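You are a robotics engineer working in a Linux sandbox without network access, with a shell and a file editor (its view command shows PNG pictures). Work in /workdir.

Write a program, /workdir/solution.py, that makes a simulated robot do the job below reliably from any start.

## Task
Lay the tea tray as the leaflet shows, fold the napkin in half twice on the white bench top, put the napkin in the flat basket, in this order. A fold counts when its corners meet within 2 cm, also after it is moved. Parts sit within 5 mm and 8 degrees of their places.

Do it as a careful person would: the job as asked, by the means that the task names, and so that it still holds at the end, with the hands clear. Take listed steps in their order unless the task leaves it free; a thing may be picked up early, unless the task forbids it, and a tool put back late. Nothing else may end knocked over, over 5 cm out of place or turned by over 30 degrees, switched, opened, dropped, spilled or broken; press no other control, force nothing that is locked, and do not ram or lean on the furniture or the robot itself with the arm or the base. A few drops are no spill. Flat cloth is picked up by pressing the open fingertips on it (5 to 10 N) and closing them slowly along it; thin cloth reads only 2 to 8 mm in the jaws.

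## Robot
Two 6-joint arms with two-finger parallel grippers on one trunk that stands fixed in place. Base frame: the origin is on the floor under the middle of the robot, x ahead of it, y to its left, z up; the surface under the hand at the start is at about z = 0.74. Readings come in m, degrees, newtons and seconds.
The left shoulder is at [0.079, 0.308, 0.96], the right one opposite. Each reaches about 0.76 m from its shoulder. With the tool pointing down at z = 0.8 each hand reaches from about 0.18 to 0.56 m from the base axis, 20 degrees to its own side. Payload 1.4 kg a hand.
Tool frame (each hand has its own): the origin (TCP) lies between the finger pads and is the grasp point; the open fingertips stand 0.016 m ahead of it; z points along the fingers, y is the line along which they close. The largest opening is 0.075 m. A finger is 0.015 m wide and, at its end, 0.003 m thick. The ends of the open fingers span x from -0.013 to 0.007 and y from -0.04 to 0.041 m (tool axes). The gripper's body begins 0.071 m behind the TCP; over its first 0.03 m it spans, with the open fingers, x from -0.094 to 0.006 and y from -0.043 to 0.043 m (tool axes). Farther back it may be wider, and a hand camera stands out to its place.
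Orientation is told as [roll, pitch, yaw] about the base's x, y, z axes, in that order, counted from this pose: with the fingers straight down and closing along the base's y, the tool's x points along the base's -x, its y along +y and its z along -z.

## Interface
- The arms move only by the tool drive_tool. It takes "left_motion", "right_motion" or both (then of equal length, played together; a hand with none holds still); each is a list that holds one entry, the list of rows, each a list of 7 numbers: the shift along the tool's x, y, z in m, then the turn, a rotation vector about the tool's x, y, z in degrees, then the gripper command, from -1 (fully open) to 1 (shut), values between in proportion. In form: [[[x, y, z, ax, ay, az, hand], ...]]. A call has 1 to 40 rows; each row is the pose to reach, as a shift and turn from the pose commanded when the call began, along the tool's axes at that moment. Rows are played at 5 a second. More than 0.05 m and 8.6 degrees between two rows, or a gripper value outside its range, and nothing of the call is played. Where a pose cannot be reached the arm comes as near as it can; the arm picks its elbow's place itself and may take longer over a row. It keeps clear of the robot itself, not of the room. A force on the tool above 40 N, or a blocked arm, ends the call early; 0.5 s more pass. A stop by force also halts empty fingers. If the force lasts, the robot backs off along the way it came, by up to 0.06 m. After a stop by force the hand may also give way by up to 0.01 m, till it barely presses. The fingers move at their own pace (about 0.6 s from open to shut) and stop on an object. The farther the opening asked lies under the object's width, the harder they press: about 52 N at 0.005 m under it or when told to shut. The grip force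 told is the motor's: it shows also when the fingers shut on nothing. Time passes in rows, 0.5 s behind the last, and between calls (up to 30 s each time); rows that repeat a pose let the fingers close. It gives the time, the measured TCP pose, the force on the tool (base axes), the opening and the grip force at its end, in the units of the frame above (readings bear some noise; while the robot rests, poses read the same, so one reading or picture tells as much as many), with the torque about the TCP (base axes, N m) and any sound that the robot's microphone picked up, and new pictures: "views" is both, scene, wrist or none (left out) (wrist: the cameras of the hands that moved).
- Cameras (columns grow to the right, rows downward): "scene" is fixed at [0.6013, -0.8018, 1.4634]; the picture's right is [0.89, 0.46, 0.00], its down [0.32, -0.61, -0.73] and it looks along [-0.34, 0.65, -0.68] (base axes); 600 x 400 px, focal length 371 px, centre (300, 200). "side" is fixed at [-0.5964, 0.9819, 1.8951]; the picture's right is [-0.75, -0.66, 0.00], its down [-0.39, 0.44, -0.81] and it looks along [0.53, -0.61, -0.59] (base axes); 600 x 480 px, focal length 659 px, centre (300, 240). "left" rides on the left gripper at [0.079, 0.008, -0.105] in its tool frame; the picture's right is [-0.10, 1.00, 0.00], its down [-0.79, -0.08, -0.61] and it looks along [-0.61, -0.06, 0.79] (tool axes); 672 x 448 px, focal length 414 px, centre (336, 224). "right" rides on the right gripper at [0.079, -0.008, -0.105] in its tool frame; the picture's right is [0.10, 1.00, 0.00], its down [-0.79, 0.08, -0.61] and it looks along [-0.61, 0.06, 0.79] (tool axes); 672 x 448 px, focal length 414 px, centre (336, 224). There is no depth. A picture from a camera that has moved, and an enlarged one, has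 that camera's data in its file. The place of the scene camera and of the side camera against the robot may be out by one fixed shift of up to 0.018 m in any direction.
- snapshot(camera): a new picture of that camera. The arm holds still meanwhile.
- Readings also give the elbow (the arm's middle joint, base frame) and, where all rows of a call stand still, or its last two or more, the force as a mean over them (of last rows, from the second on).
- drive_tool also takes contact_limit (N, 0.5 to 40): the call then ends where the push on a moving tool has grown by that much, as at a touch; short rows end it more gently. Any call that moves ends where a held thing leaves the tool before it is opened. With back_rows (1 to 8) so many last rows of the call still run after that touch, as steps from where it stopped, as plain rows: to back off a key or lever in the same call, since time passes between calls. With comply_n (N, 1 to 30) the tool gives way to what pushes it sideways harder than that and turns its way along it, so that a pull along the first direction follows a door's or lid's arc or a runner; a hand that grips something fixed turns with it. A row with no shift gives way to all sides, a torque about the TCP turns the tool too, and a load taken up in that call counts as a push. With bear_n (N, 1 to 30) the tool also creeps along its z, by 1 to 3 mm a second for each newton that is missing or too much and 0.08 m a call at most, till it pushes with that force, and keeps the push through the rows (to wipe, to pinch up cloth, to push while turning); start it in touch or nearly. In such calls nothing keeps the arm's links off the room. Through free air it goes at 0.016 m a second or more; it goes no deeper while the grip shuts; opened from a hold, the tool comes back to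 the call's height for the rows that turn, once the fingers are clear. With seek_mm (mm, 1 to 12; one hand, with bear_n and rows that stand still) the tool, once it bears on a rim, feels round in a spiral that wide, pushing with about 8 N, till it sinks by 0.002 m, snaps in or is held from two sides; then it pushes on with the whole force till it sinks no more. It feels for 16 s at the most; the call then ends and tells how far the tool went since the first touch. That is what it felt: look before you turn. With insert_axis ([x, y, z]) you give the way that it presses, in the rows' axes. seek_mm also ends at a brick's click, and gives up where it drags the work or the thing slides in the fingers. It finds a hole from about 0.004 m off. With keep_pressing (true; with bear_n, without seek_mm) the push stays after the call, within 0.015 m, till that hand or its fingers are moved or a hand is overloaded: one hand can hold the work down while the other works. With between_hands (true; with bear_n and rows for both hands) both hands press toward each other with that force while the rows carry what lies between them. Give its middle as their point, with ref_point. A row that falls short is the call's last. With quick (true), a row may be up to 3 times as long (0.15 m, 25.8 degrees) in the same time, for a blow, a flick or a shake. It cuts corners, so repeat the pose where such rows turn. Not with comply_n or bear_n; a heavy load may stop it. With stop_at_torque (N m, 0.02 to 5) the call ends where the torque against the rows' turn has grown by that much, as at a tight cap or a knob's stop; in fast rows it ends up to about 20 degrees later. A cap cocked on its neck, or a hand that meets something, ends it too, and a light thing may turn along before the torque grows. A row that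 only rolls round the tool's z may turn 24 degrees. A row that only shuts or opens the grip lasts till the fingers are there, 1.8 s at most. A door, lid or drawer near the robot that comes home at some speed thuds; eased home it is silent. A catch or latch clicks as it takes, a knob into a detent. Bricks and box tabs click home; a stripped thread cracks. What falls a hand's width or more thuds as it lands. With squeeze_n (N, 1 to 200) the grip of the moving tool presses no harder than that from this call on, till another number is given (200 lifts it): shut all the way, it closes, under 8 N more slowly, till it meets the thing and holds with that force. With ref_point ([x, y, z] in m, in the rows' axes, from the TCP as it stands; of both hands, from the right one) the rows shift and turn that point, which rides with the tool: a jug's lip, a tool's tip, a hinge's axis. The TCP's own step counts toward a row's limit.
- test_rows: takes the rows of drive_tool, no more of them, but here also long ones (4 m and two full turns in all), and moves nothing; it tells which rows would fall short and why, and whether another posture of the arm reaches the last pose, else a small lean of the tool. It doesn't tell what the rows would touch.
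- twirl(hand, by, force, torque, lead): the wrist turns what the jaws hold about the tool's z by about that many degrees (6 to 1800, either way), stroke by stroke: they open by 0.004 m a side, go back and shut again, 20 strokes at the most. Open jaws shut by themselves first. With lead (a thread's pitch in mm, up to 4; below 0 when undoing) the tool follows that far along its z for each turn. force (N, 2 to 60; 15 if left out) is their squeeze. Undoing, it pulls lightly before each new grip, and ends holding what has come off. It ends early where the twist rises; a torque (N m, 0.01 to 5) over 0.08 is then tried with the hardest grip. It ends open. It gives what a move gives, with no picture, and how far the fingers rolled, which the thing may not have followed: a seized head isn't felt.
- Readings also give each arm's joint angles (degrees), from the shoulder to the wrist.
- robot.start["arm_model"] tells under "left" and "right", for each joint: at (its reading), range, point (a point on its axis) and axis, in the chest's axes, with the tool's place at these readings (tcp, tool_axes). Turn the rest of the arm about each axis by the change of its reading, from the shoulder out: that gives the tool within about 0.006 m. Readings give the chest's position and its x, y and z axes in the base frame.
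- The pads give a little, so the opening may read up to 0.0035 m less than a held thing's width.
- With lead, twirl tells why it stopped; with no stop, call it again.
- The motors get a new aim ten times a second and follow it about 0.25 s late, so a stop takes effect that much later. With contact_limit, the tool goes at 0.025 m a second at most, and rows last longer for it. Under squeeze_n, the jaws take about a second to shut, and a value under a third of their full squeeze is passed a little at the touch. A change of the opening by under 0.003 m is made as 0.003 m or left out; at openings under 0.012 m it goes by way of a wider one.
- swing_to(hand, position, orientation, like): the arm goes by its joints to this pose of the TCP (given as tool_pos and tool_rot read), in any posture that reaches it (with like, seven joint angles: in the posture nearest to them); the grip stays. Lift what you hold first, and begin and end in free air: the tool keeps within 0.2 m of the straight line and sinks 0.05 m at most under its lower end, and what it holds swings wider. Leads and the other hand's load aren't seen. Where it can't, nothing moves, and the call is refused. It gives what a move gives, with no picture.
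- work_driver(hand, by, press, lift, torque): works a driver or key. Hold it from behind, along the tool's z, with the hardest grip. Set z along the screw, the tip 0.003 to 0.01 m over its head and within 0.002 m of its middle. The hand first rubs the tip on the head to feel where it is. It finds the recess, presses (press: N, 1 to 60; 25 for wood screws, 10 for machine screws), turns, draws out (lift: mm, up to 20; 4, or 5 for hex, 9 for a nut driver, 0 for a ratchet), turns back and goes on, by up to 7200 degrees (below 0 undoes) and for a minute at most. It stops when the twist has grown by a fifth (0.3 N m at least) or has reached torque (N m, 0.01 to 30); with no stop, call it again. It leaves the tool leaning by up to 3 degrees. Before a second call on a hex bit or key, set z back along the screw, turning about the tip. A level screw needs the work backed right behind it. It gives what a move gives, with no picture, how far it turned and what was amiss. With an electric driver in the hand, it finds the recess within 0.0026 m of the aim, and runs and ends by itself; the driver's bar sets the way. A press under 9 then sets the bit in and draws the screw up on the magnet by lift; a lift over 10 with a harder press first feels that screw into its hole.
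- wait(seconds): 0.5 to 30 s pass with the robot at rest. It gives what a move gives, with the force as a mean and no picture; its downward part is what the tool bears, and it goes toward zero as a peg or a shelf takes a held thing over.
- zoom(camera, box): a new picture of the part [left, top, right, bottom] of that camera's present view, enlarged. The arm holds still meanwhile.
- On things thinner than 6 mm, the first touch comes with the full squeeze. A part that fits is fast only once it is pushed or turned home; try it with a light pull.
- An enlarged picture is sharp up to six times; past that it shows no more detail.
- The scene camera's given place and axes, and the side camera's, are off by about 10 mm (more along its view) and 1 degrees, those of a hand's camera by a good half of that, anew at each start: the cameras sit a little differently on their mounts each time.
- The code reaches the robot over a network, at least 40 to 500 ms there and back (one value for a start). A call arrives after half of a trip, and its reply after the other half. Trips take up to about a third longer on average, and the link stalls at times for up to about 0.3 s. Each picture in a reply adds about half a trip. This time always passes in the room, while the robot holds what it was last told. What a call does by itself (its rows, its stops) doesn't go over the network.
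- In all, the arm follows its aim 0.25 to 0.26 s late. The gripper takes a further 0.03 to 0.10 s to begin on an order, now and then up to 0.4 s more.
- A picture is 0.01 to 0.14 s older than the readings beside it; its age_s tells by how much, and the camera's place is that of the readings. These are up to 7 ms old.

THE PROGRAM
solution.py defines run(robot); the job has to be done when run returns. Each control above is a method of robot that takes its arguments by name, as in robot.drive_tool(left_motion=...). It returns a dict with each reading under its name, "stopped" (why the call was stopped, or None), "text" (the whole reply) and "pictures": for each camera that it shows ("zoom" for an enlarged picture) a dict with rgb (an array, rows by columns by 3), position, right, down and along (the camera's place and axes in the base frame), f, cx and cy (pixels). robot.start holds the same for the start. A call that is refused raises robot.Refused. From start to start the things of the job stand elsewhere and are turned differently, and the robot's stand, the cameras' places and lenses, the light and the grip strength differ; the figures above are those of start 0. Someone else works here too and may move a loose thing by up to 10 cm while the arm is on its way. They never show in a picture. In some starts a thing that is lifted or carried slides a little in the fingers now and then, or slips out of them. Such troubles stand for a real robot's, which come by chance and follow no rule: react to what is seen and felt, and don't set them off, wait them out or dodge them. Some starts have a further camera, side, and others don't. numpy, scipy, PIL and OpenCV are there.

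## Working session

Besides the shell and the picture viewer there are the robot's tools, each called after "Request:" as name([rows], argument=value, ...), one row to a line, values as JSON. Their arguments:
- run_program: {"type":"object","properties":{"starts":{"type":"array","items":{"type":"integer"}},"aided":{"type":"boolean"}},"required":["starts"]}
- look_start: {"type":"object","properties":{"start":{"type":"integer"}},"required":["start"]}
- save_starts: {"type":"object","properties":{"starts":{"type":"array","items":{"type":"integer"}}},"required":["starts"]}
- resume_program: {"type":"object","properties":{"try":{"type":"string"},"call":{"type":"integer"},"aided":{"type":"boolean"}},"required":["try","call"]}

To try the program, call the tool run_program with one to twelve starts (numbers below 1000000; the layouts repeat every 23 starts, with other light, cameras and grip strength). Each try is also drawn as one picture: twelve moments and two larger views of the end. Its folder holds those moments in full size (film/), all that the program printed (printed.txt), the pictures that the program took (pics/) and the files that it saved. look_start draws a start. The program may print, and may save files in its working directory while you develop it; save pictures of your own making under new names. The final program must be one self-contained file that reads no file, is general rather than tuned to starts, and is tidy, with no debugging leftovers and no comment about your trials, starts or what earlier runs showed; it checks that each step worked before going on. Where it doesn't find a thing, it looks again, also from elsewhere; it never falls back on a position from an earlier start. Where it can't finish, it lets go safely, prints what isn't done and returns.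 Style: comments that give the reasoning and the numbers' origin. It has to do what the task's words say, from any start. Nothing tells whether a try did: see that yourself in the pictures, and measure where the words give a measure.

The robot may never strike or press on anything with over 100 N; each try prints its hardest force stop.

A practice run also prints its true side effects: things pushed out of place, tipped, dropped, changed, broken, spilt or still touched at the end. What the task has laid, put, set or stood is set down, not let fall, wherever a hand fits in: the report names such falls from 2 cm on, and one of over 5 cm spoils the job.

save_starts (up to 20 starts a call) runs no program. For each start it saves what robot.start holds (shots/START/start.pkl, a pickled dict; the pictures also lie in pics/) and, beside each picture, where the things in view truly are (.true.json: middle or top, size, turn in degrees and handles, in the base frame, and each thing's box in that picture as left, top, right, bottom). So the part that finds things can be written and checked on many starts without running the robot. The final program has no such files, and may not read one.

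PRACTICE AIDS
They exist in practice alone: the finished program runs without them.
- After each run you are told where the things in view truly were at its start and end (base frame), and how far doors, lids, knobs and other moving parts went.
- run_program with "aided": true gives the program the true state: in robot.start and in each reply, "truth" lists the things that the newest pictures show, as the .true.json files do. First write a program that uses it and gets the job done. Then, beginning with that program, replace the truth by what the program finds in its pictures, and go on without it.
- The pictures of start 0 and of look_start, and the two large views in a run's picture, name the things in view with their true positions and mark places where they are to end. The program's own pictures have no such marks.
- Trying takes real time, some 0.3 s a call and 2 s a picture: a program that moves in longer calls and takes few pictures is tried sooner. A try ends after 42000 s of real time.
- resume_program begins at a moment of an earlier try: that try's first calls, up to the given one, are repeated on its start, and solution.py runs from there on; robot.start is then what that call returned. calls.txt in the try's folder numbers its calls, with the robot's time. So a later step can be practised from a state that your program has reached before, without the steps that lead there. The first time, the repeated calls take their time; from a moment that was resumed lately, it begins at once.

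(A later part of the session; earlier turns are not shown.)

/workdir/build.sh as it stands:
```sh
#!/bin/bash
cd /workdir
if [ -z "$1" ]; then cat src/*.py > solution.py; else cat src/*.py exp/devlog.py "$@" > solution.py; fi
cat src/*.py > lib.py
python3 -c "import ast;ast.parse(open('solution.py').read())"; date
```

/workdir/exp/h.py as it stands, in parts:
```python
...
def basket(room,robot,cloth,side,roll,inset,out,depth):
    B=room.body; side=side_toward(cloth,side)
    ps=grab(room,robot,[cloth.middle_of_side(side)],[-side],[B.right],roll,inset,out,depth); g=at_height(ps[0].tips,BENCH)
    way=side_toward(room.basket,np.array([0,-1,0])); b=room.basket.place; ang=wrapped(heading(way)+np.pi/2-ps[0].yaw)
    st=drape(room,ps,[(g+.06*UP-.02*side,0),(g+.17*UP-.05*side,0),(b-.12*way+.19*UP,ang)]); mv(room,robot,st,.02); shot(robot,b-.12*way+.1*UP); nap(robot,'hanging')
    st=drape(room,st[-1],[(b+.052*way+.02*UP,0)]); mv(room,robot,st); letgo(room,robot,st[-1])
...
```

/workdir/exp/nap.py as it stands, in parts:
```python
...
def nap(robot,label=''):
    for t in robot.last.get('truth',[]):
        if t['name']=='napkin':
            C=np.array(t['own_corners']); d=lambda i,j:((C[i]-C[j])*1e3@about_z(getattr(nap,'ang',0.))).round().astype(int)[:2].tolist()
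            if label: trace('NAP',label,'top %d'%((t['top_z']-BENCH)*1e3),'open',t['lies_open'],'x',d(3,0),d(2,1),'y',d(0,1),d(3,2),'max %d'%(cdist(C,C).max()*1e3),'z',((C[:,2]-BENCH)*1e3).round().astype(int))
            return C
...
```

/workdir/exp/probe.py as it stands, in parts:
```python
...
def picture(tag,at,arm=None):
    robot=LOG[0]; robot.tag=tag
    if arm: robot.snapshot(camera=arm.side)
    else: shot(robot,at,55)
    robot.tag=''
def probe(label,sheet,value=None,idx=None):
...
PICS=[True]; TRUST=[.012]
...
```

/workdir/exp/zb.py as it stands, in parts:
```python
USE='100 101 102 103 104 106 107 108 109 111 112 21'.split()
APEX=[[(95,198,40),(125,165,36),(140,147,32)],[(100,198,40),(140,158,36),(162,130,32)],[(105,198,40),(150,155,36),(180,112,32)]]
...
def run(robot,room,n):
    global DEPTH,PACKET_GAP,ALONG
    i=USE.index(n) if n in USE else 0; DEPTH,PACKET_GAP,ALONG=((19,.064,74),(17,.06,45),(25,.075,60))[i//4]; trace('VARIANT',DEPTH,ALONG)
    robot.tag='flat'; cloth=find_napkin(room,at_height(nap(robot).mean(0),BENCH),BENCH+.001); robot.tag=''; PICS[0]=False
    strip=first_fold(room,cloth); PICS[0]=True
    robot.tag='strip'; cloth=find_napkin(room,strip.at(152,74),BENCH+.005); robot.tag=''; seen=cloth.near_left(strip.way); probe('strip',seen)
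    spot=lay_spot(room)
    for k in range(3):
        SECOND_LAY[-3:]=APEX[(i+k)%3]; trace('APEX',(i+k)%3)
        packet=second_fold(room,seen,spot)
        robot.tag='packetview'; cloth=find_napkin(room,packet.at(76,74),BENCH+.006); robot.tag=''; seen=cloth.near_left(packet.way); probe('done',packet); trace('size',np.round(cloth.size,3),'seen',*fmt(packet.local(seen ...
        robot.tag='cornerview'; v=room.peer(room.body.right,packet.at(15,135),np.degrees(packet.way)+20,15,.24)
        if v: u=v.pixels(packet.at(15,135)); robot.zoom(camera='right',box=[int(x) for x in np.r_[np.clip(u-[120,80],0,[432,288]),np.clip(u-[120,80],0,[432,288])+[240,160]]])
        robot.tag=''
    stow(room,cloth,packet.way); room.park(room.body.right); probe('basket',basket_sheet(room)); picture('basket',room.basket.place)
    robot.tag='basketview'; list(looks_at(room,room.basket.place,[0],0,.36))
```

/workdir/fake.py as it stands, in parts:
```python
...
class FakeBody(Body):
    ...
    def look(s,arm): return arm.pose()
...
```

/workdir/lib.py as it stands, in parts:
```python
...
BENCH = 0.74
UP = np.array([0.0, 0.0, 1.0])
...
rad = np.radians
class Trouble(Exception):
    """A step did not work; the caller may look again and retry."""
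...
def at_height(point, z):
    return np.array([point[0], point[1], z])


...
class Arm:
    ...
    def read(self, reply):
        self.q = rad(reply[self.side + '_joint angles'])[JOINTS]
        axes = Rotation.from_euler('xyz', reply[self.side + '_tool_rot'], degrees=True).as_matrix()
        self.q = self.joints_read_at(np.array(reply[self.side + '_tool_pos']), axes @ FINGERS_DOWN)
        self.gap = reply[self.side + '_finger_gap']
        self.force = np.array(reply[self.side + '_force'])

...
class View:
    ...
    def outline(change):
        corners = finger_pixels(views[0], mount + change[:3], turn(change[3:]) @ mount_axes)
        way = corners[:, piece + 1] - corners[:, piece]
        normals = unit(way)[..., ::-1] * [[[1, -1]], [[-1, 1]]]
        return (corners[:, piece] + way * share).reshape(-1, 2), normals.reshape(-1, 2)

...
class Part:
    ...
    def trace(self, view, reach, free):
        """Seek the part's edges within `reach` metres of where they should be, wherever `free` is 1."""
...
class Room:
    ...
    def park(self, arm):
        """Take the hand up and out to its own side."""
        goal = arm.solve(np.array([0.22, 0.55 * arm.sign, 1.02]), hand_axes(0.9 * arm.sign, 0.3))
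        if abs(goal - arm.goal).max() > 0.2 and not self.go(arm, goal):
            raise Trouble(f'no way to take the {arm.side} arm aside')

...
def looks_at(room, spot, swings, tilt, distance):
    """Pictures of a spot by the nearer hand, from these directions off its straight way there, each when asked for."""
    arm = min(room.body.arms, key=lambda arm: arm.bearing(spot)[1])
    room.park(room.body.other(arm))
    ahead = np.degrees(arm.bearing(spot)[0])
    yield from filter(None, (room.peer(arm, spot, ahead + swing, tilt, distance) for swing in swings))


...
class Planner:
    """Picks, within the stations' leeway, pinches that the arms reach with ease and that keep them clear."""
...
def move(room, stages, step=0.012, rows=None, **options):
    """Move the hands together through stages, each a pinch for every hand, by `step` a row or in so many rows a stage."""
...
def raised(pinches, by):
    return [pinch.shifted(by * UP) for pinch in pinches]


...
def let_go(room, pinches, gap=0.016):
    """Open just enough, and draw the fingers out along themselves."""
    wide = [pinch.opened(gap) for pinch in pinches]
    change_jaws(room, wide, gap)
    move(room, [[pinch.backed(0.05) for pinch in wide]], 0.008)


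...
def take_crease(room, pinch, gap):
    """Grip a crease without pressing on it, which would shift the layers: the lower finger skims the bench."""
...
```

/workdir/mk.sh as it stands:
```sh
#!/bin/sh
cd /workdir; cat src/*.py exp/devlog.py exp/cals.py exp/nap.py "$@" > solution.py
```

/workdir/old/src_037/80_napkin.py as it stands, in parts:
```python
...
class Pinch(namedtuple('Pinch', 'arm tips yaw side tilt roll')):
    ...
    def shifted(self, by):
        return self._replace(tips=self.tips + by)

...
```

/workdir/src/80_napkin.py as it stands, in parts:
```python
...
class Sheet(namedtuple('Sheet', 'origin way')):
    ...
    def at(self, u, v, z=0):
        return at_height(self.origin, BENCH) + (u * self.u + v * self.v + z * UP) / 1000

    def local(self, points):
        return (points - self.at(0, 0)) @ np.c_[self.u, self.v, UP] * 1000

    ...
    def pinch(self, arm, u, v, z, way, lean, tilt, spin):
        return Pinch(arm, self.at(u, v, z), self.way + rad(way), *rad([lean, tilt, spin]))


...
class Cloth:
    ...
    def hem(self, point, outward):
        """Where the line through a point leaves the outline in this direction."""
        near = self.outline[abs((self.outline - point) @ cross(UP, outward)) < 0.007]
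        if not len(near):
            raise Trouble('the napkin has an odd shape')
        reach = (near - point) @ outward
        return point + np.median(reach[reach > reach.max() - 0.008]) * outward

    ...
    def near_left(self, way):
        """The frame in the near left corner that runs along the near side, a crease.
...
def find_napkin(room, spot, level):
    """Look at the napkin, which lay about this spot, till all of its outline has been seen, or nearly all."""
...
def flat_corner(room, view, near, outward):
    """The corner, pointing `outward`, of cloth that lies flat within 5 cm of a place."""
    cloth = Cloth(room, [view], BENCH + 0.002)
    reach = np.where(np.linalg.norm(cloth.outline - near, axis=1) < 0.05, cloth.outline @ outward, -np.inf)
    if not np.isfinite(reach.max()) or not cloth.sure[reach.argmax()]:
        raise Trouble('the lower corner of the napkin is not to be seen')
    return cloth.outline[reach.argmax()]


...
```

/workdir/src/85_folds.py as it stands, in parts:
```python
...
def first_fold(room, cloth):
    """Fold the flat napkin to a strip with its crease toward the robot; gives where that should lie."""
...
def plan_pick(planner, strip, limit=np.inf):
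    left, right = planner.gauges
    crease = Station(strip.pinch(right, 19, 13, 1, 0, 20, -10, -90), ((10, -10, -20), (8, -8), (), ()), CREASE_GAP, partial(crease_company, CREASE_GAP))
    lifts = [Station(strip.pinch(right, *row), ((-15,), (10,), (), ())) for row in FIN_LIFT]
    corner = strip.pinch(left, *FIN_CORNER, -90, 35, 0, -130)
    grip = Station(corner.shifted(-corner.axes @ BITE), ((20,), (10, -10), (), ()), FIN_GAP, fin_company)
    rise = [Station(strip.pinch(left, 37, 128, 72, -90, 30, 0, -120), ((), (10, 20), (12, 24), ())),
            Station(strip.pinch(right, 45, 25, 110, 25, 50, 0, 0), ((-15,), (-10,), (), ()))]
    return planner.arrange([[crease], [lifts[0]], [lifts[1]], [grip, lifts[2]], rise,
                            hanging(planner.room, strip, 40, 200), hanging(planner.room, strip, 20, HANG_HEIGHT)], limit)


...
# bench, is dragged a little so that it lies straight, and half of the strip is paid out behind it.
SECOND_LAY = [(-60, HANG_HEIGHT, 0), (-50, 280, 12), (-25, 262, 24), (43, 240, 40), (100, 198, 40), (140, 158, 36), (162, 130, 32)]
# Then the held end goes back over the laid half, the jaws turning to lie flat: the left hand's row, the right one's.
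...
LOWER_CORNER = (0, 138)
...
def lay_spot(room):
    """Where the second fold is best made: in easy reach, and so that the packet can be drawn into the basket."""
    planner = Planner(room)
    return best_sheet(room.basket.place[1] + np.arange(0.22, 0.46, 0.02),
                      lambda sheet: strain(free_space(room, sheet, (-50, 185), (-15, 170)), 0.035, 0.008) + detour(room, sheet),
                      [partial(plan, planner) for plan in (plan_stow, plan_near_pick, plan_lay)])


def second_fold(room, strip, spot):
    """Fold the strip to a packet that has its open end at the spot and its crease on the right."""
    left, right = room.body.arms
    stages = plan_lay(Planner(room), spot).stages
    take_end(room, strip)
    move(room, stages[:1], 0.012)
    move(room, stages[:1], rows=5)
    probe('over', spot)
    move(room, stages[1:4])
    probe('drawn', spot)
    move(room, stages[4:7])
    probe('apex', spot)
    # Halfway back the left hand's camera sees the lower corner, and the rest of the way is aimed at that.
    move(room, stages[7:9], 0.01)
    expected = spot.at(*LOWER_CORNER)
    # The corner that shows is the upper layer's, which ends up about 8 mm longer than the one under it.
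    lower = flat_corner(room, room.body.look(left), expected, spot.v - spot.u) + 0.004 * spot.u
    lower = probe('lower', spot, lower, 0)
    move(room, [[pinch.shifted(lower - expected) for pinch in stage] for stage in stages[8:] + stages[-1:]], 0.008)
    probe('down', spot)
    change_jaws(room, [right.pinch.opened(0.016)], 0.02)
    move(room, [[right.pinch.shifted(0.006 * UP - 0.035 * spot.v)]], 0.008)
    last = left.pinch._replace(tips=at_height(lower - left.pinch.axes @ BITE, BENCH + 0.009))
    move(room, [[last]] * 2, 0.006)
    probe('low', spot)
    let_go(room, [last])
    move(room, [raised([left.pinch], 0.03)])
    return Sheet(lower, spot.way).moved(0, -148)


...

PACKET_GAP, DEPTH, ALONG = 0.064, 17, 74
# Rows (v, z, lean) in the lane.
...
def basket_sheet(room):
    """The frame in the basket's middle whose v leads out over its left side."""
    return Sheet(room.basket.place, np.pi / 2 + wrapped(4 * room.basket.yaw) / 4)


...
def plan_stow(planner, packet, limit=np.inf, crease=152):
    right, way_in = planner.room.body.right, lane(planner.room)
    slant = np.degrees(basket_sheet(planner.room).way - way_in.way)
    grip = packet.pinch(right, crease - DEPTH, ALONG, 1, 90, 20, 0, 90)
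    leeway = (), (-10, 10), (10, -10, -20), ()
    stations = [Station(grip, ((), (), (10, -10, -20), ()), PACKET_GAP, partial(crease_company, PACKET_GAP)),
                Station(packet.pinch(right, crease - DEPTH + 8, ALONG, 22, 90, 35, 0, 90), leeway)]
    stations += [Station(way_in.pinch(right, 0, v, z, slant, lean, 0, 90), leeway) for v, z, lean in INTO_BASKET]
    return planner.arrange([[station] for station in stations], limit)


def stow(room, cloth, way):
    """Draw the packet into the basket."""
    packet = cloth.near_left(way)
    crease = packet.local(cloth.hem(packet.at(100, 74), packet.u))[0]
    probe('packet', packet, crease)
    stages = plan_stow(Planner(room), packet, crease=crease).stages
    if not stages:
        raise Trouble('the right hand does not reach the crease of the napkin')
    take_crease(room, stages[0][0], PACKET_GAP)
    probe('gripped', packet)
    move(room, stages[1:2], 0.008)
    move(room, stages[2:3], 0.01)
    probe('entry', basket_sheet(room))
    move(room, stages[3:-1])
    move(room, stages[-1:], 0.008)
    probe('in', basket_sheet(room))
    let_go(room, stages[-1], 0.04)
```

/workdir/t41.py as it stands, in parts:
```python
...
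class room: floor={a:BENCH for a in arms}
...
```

View /workdir/v/a.png

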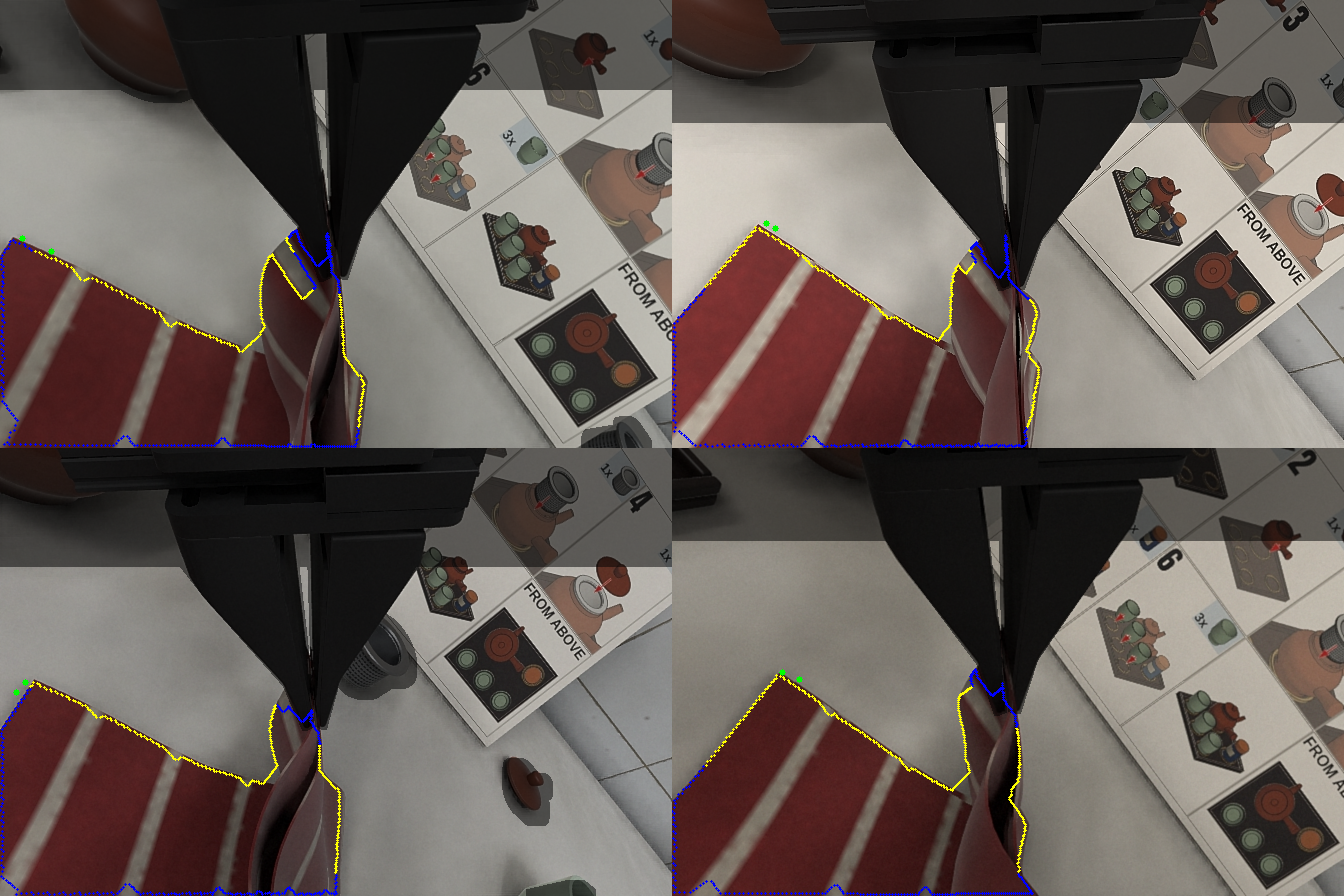

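```bash
cd /workdir; python3 - <<'E'
import re
p='src/80_napkin.py'; s=open(p).read()
s=s.replace('''    """The corner, pointing `outward`, of cloth that lies flat within 5 cm of a place."""''','''    """The corner, pointing `outward`, of cloth that lies flat within 5 cm of a place, and whether it shows in full."""''')
s=s.replace('''    if not np.isfinite(reach.max()) or not cloth.sure[reach.argmax()]:
        raise Trouble('the lower corner of the napkin is not to be seen')
    return cloth.outline[reach.argmax()]''','''    if not np.isfinite(reach.max()):
        return near + 0.015 * outward, False
    return cloth.outline[reach.argmax()], cloth.sure[reach.argmax()]''')
open(p,'w').write(s)
p='src/85_folds.py'; s=open(p).read()
s=s.replace("(43, 240, 40), (100, 198, 40), (140, 158, 36), (162, 130, 32)]","(43, 240, 40), (97, 198, 40), (130, 162, 36), (146, 144, 32)]")
s=s.replace('''    move(room, stages[7:9], 0.01)
    expected = spot.at(*LOWER_CORNER)
    # The corner that shows is the upper layer's, which ends up about 8 mm longer than the one under it.
    lower = flat_corner(room, room.body.look(left), expected, spot.v - spot.u) + 0.004 * spot.u
    lower = probe('lower', spot, lower, 0)
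    move(room, [[pinch.shifted(lower - expected) for pinch in stage] for stage in stages[8:] + stages[-1:]], 0.008)
''','''    move(room, stages[7:9], 0.01)
    lower = expected = spot.at(*LOWER_CORNER)
    for _ in range(3):
        lower, sure = flat_corner(room, room.body.look(left), lower, spot.v - spot.u)
        if sure:
            break
        move(room, [[pinch.shifted(lower - expected) for pinch in stages[8]]], 0.008)
    else:
        raise Trouble('the lower corner of the napkin is not to be seen')
    # The corner that shows is the upper layer's, which ends up about 7 mm longer than the one under it.
    lower = lower + 0.0035 * spot.u
    lower = probe('lower', spot, lower, 0)
    move(room, [[pinch.shifted(lower - expected) for pinch in stage] for stage in stages[8:] + stages[-1:]], 0.008)
''')
s=s.replace("strip.pinch(right, 19, 13, 1, 0, 20, -10, -90), ((10, -10, -20), (8, -8), (), ())","strip.pinch(right, 19, 14, 1, 0, 20, -10, -90), ((10, -10, -20), (8, -6), (), ())")
s=s.replace("PACKET_GAP, DEPTH, ALONG = 0.064, 17, 74","PACKET_GAP, DEPTH, ALONG, LEAN = 0.064, 17, 74, 20")
s=s.replace("packet.pinch(right, crease - DEPTH, ALONG, 1, 90, 20, 0, 90)","packet.pinch(right, crease - DEPTH, ALONG, 1, 90, LEAN, 0, 90)")
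open(p,'w').write(s)
E
cat > exp/zc.py <<'E'
USE='100 101 102 103 104 106 107 108 109 111 112 21'.split()
VAR=[(20,.064,22,74),(38,.052,18,74),(38,.06,23,74),(30,.056,20,35)]
def choose(k):
    global DEPTH,PACKET_GAP,ALONG,LEAN
    LEAN,PACKET_GAP,DEPTH,ALONG=VAR[k%4]; trace('VARIANT',k%4,*VAR[k%4])
@guarded
def run(robot,room,n):
    i=USE.index(n) if n in USE else 0; choose(i)
    robot.tag='flat'; cloth=find_napkin(room,at_height(nap(robot).mean(0),BENCH),BENCH+.001); robot.tag=''; PICS[0]=False
    strip=first_fold(room,cloth)
    robot.tag='strip'; cloth=find_napkin(room,strip.at(152,74),BENCH+.005); robot.tag=''; seen=cloth.near_left(strip.way); probe('strip',seen)
    spot=lay_spot(room)
    packet=second_fold(room,seen,spot); PICS[0]=True; right=room.body.right
    for k in range(3):
        choose(i+k)
        robot.tag='packetview'; cloth=find_napkin(room,packet.at(76,74),BENCH+.006); robot.tag=''; packet=cloth.near_left(packet.way); trace('size',np.round(cloth.size,3))
        if k==2: break
        crease=packet.local(cloth.hem(packet.at(100,ALONG),packet.u))[0]; probe('packet',packet,crease)
        stages=plan_stow(Planner(room),packet,crease=crease).stages
        if not stages: trace('no plan'); continue
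        grip=stages[0][0]; trace('tilt',round(np.degrees(grip.tilt)))
        try: take_crease(room,grip,PACKET_GAP)
        except Trouble as e: trace(e)
        probe('gripped',packet)
        up=grip.shifted(.04*UP)._replace(lean=rad(40)); move(room,[[up]],.008); probe('down',packet)
        end=grip.shifted(.009*UP+.012*packet.u)._replace(lean=rad(25)); move(room,[[up.shifted(.01*packet.u)],[end]],.008)
        let_go(room,[end],.04); move(room,[raised([right.pinch],.03)]); probe('done',packet)
    stow(room,cloth,packet.way); room.park(room.body.right); probe('basket',basket_sheet(room)); picture('basket',room.basket.place)
    robot.tag='basketview'; list(looks_at(room,room.basket.place,[0],0,.36))
E
sed -i 's/crease = packet.local(cloth.hem(packet.at(100, 74), packet.u))\[0\]/crease = packet.local(cloth.hem(packet.at(100, ALONG), packet.u))[0]/' src/85_folds.py
./build.sh; ./mk.sh exp/probe.py exp/zc.py; cat dr.sh; cat fake.py | head -80
```

```text
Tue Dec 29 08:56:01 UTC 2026
#!/bin/bash
(timeout ${T:-400} python3 dry.py $1 > /tmp/d1 2>&1 &  timeout ${T:-400} python3 dry.py $2 > /tmp/d2 2>&1; wait); cat /tmp/d1 /tmp/d2 | cut -c1-330
"""kinematic stand-in for the robot, to test planning offline"""
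from dev_util import *
from lib import *
import time
class FakeBody(Body):
    def __init__(s,start):
        s.left,s.right=s.arms=Arm(start,'left'),Arm(start,'right'); s.n=0
    def play(s,tracks,gaps=None,**o):
        for a,t in tracks.items():
            s.n+=len(t); a.q=a.goal=np.array(t[-1]); 
            if gaps and a in gaps: a.jaws=a.gap=np.ravel(gaps[a])[-1]
        return True
    def look(s,arm): return arm.pose()
    def renew_aim(s,arm): pass
    def settle(s,*a,**k): pass
if __name__=='__main__':
  for n in (0,6,11,17):
    B=FakeBody(load(n)); room=Room(B); T={t['name']:t for t in truth(n)}; t0=time.time()
    def sh(vs): print(' '.join('-' if v is None else '(%.2f %.2f %.2f|%d %d)'%(*v[0],np.degrees(heading(v[1][:,1]))-90,np.degrees(np.arccos(-v[1][2,2]))) for v in vs),B.n,round(time.time()-t0,1))
    for arm,nm in ((B.left,'tea tray'),(B.right,'flat basket')):
        room.park(B.other(arm))
        if n==0: sh(overview(room,arm,OVERVIEW))
        sh([room.peer(arm,np.array(T[nm]['centre']),*l) for l in ROUND_LOOKS])
    sh([room.peer(arm,np.array(T['tea tray']['centre']),*l) for l in SIDE_LOOKS])
```

```bash
cd /workdir; cat dry.py | head -60; T=400 ./dr.sh 101,102 103,104 | grep -v "^ *$" | cut -c1-140 | tail -40
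```

```text
# dry run with an ideal napkin: dry.py 100,101 [v]
exec(open('t44.py').read().split("S={}")[0]); S={}
def trace(*a):
    if verbose or a[0] in('SHEET','GAVE UP') or 'Traceback' in str(a[0]): print(*[np.round(x,2) if isinstance(x,(float,np.ndarray)) else x for x in a],end=' | ')
def rect(sheet,us,vs):
    c=G['Cloth'].__new__(G['Cloth']); t=np.linspace(0,1,300)[:,None]; P=[sheet.at(u,v) for u,v in((us[0],vs[0]),(us[1],vs[0]),(us[1],vs[1]),(us[0],vs[1]))]
    c.outline=np.vstack([a+t*(b-a) for a,b in zip(P,P[1:]+P[:1])]); c.middle=c.outline.mean(0); c.way=sheet.way; c.size=np.array([np.ptp(us),np.ptp(vs)])/1e3; c.sure=np.ones(len(c.outline),bool); return c
def find(room,spot,level):
    next(G['looks_at'](room,spot,[0],0,.38))
    if 'packet' in S: return rect(S['packet'],(0,152),(0,148))
    if 'strip' in S: return rect(S['strip'],(0,304),(0,148))
    C=G['nap'](G['LOG'][0]); return rect(G['Sheet'](C.mean(0),heading(C[3]-C[0])),(-152,152),(-152,152))
def probe(label,sheet,value=None,idx=None):
    if label=='laid': S['strip']=sheet
    if label=='low': S['packet']=sheet.moved(0,-10)
    return value
G.update(Body=FB,picture=lambda *a:None,probe=probe,find_napkin=find,raised_corner=lambda room,views,near,out:near+np.random.randn(3)*.004,flat_corner=lambda room,view,near,out:at_height(near+np.random.randn(3)*.008,BENCH),
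  save_room=lambda r,room: print(' rows',room.body.n,'apart',round(room.body.worst,3),'%.0fs'%(time.time()-t0)))
KEEP={k:list(G[k]) for k in('SECOND_LAY','FOLD_BACK')}
G['Room'].peer0=G['Room'].peer; G['Room'].peer=lambda s,a,spot,y,t,d: (s.peer0(a,spot,y,t,d) if d>.3 else print('peer',bool(s.peer0(a,spot,y,t,d)),end=' '))
for n in (sys.argv[1].split(',')):
    class R: start=dict(load(int(n)%23),truth=truth(int(n)%23)); Refused=Exception; wait=lambda **k:dict(R.start,pictures={})
    for k in KEEP: G[k][:]=KEEP[k]
    G['trace']=trace; S.clear(); G['os'].getcwd=lambda:'start'+n; print(n,end=' '); t0=time.time(); G['run'](R); sys.stdout.flush()
101 SHEET [ 0.3  -0.03  0.74] 8 20.1 | SHEET [ 0.3  -0.1   0.74] 24 18.0 | Traceback (most recent call last):
  File "<string>", line 2499, in run
  File "<string>", line 2520, in run
  File "<string>", line 2342, in second_fold
ValueError: too many values to unpack (expected 2)
 | CRASH
 rows 505 apart 0.015 16s
102 SHEET [0.28 0.12 0.74] 8 16.1 | SHEET [0.32 0.03 0.74] 24 7.3 | Traceback (most recent call last):
  File "<string>", line 2499, in run
  File "<string>", line 2520, in run
  File "<string>", line 2342, in second_fold
ValueError: too many values to unpack (expected 2)
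 | CRASH
 rows 497 apart 0.019 7s
103 SHEET [0.32 0.04 0.74] 24 16.2 | SHEET [0.34 0.03 0.74] 32 4.9 | Traceback (most recent call last):
  File "<string>", line 2499, in run
  File "<string>", line 2520, in run
  File "<string>", line 2342, in second_fold
ValueError: too many values to unpack (expected 2)
 | CRASH
 rows 520 apart 0.023 16s
104 SHEET [0.3  0.07 0.74] 8 11.8 | SHEET [ 0.32 -0.01  0.74] 32 12.8 | Traceback (most recent call last):
  File "<string>", line 2499, in run
  File "<string>", line 2520, in run
  File "<string>", line 2342, in second_fold
ValueError: too many values to unpack (expected 2)
 | CRASH
 rows 512 apart 0.014 21s
```

```bash
cd /workdir; sed -i 's/flat_corner=lambda room,view,near,out:at_height(near+np.random.randn(3)\*.008,BENCH)/flat_corner=lambda room,view,near,out:(at_height(near+np.random.randn(3)*.008,BENCH),True)/; s/a\[0\] in(.SHEET.,.GAVE UP.)/a[0] in("SHEET","GAVE UP","no plan","tilt")/' dry.py; T=400 ./dr.sh 101,102,109 103,104,112 | grep -v "^ *$" | cut -c1-200 | tail -40
```

```text
101 SHEET [ 0.3  -0.03  0.74] 8 20.1 | SHEET [ 0.3  -0.1   0.74] 24 18.0 | tilt 0 | tilt 0 |  rows 975 apart 0.01 20s
102 SHEET [0.28 0.12 0.74] 8 16.1 | SHEET [0.32 0.03 0.74] 24 7.3 | tilt 0 | tilt 0 |  rows 978 apart 0.014 7s
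109 SHEET [ 0.3  -0.04  0.74] 16 15.4 | SHEET [ 0.3  -0.08  0.74] 16 13.9 | tilt 0 | tilt 0 |  rows 985 apart 0.007 22s
103 SHEET [0.32 0.04 0.74] 24 16.2 | SHEET [0.34 0.03 0.74] 32 4.9 | tilt 0 | tilt 0 |  rows 1001 apart 0.015 20s
104 SHEET [0.3  0.07 0.74] 8 11.8 | SHEET [ 0.32 -0.01  0.74] 32 12.8 | tilt 0 | tilt 0 |  rows 996 apart 0.007 26s
112 SHEET [ 0.3  -0.04  0.74] 16 17.8 | SHEET [ 0.32 -0.1   0.74] 24 16.9 | tilt 0 | tilt 0 |  rows 982 apart 0.012 23s
```

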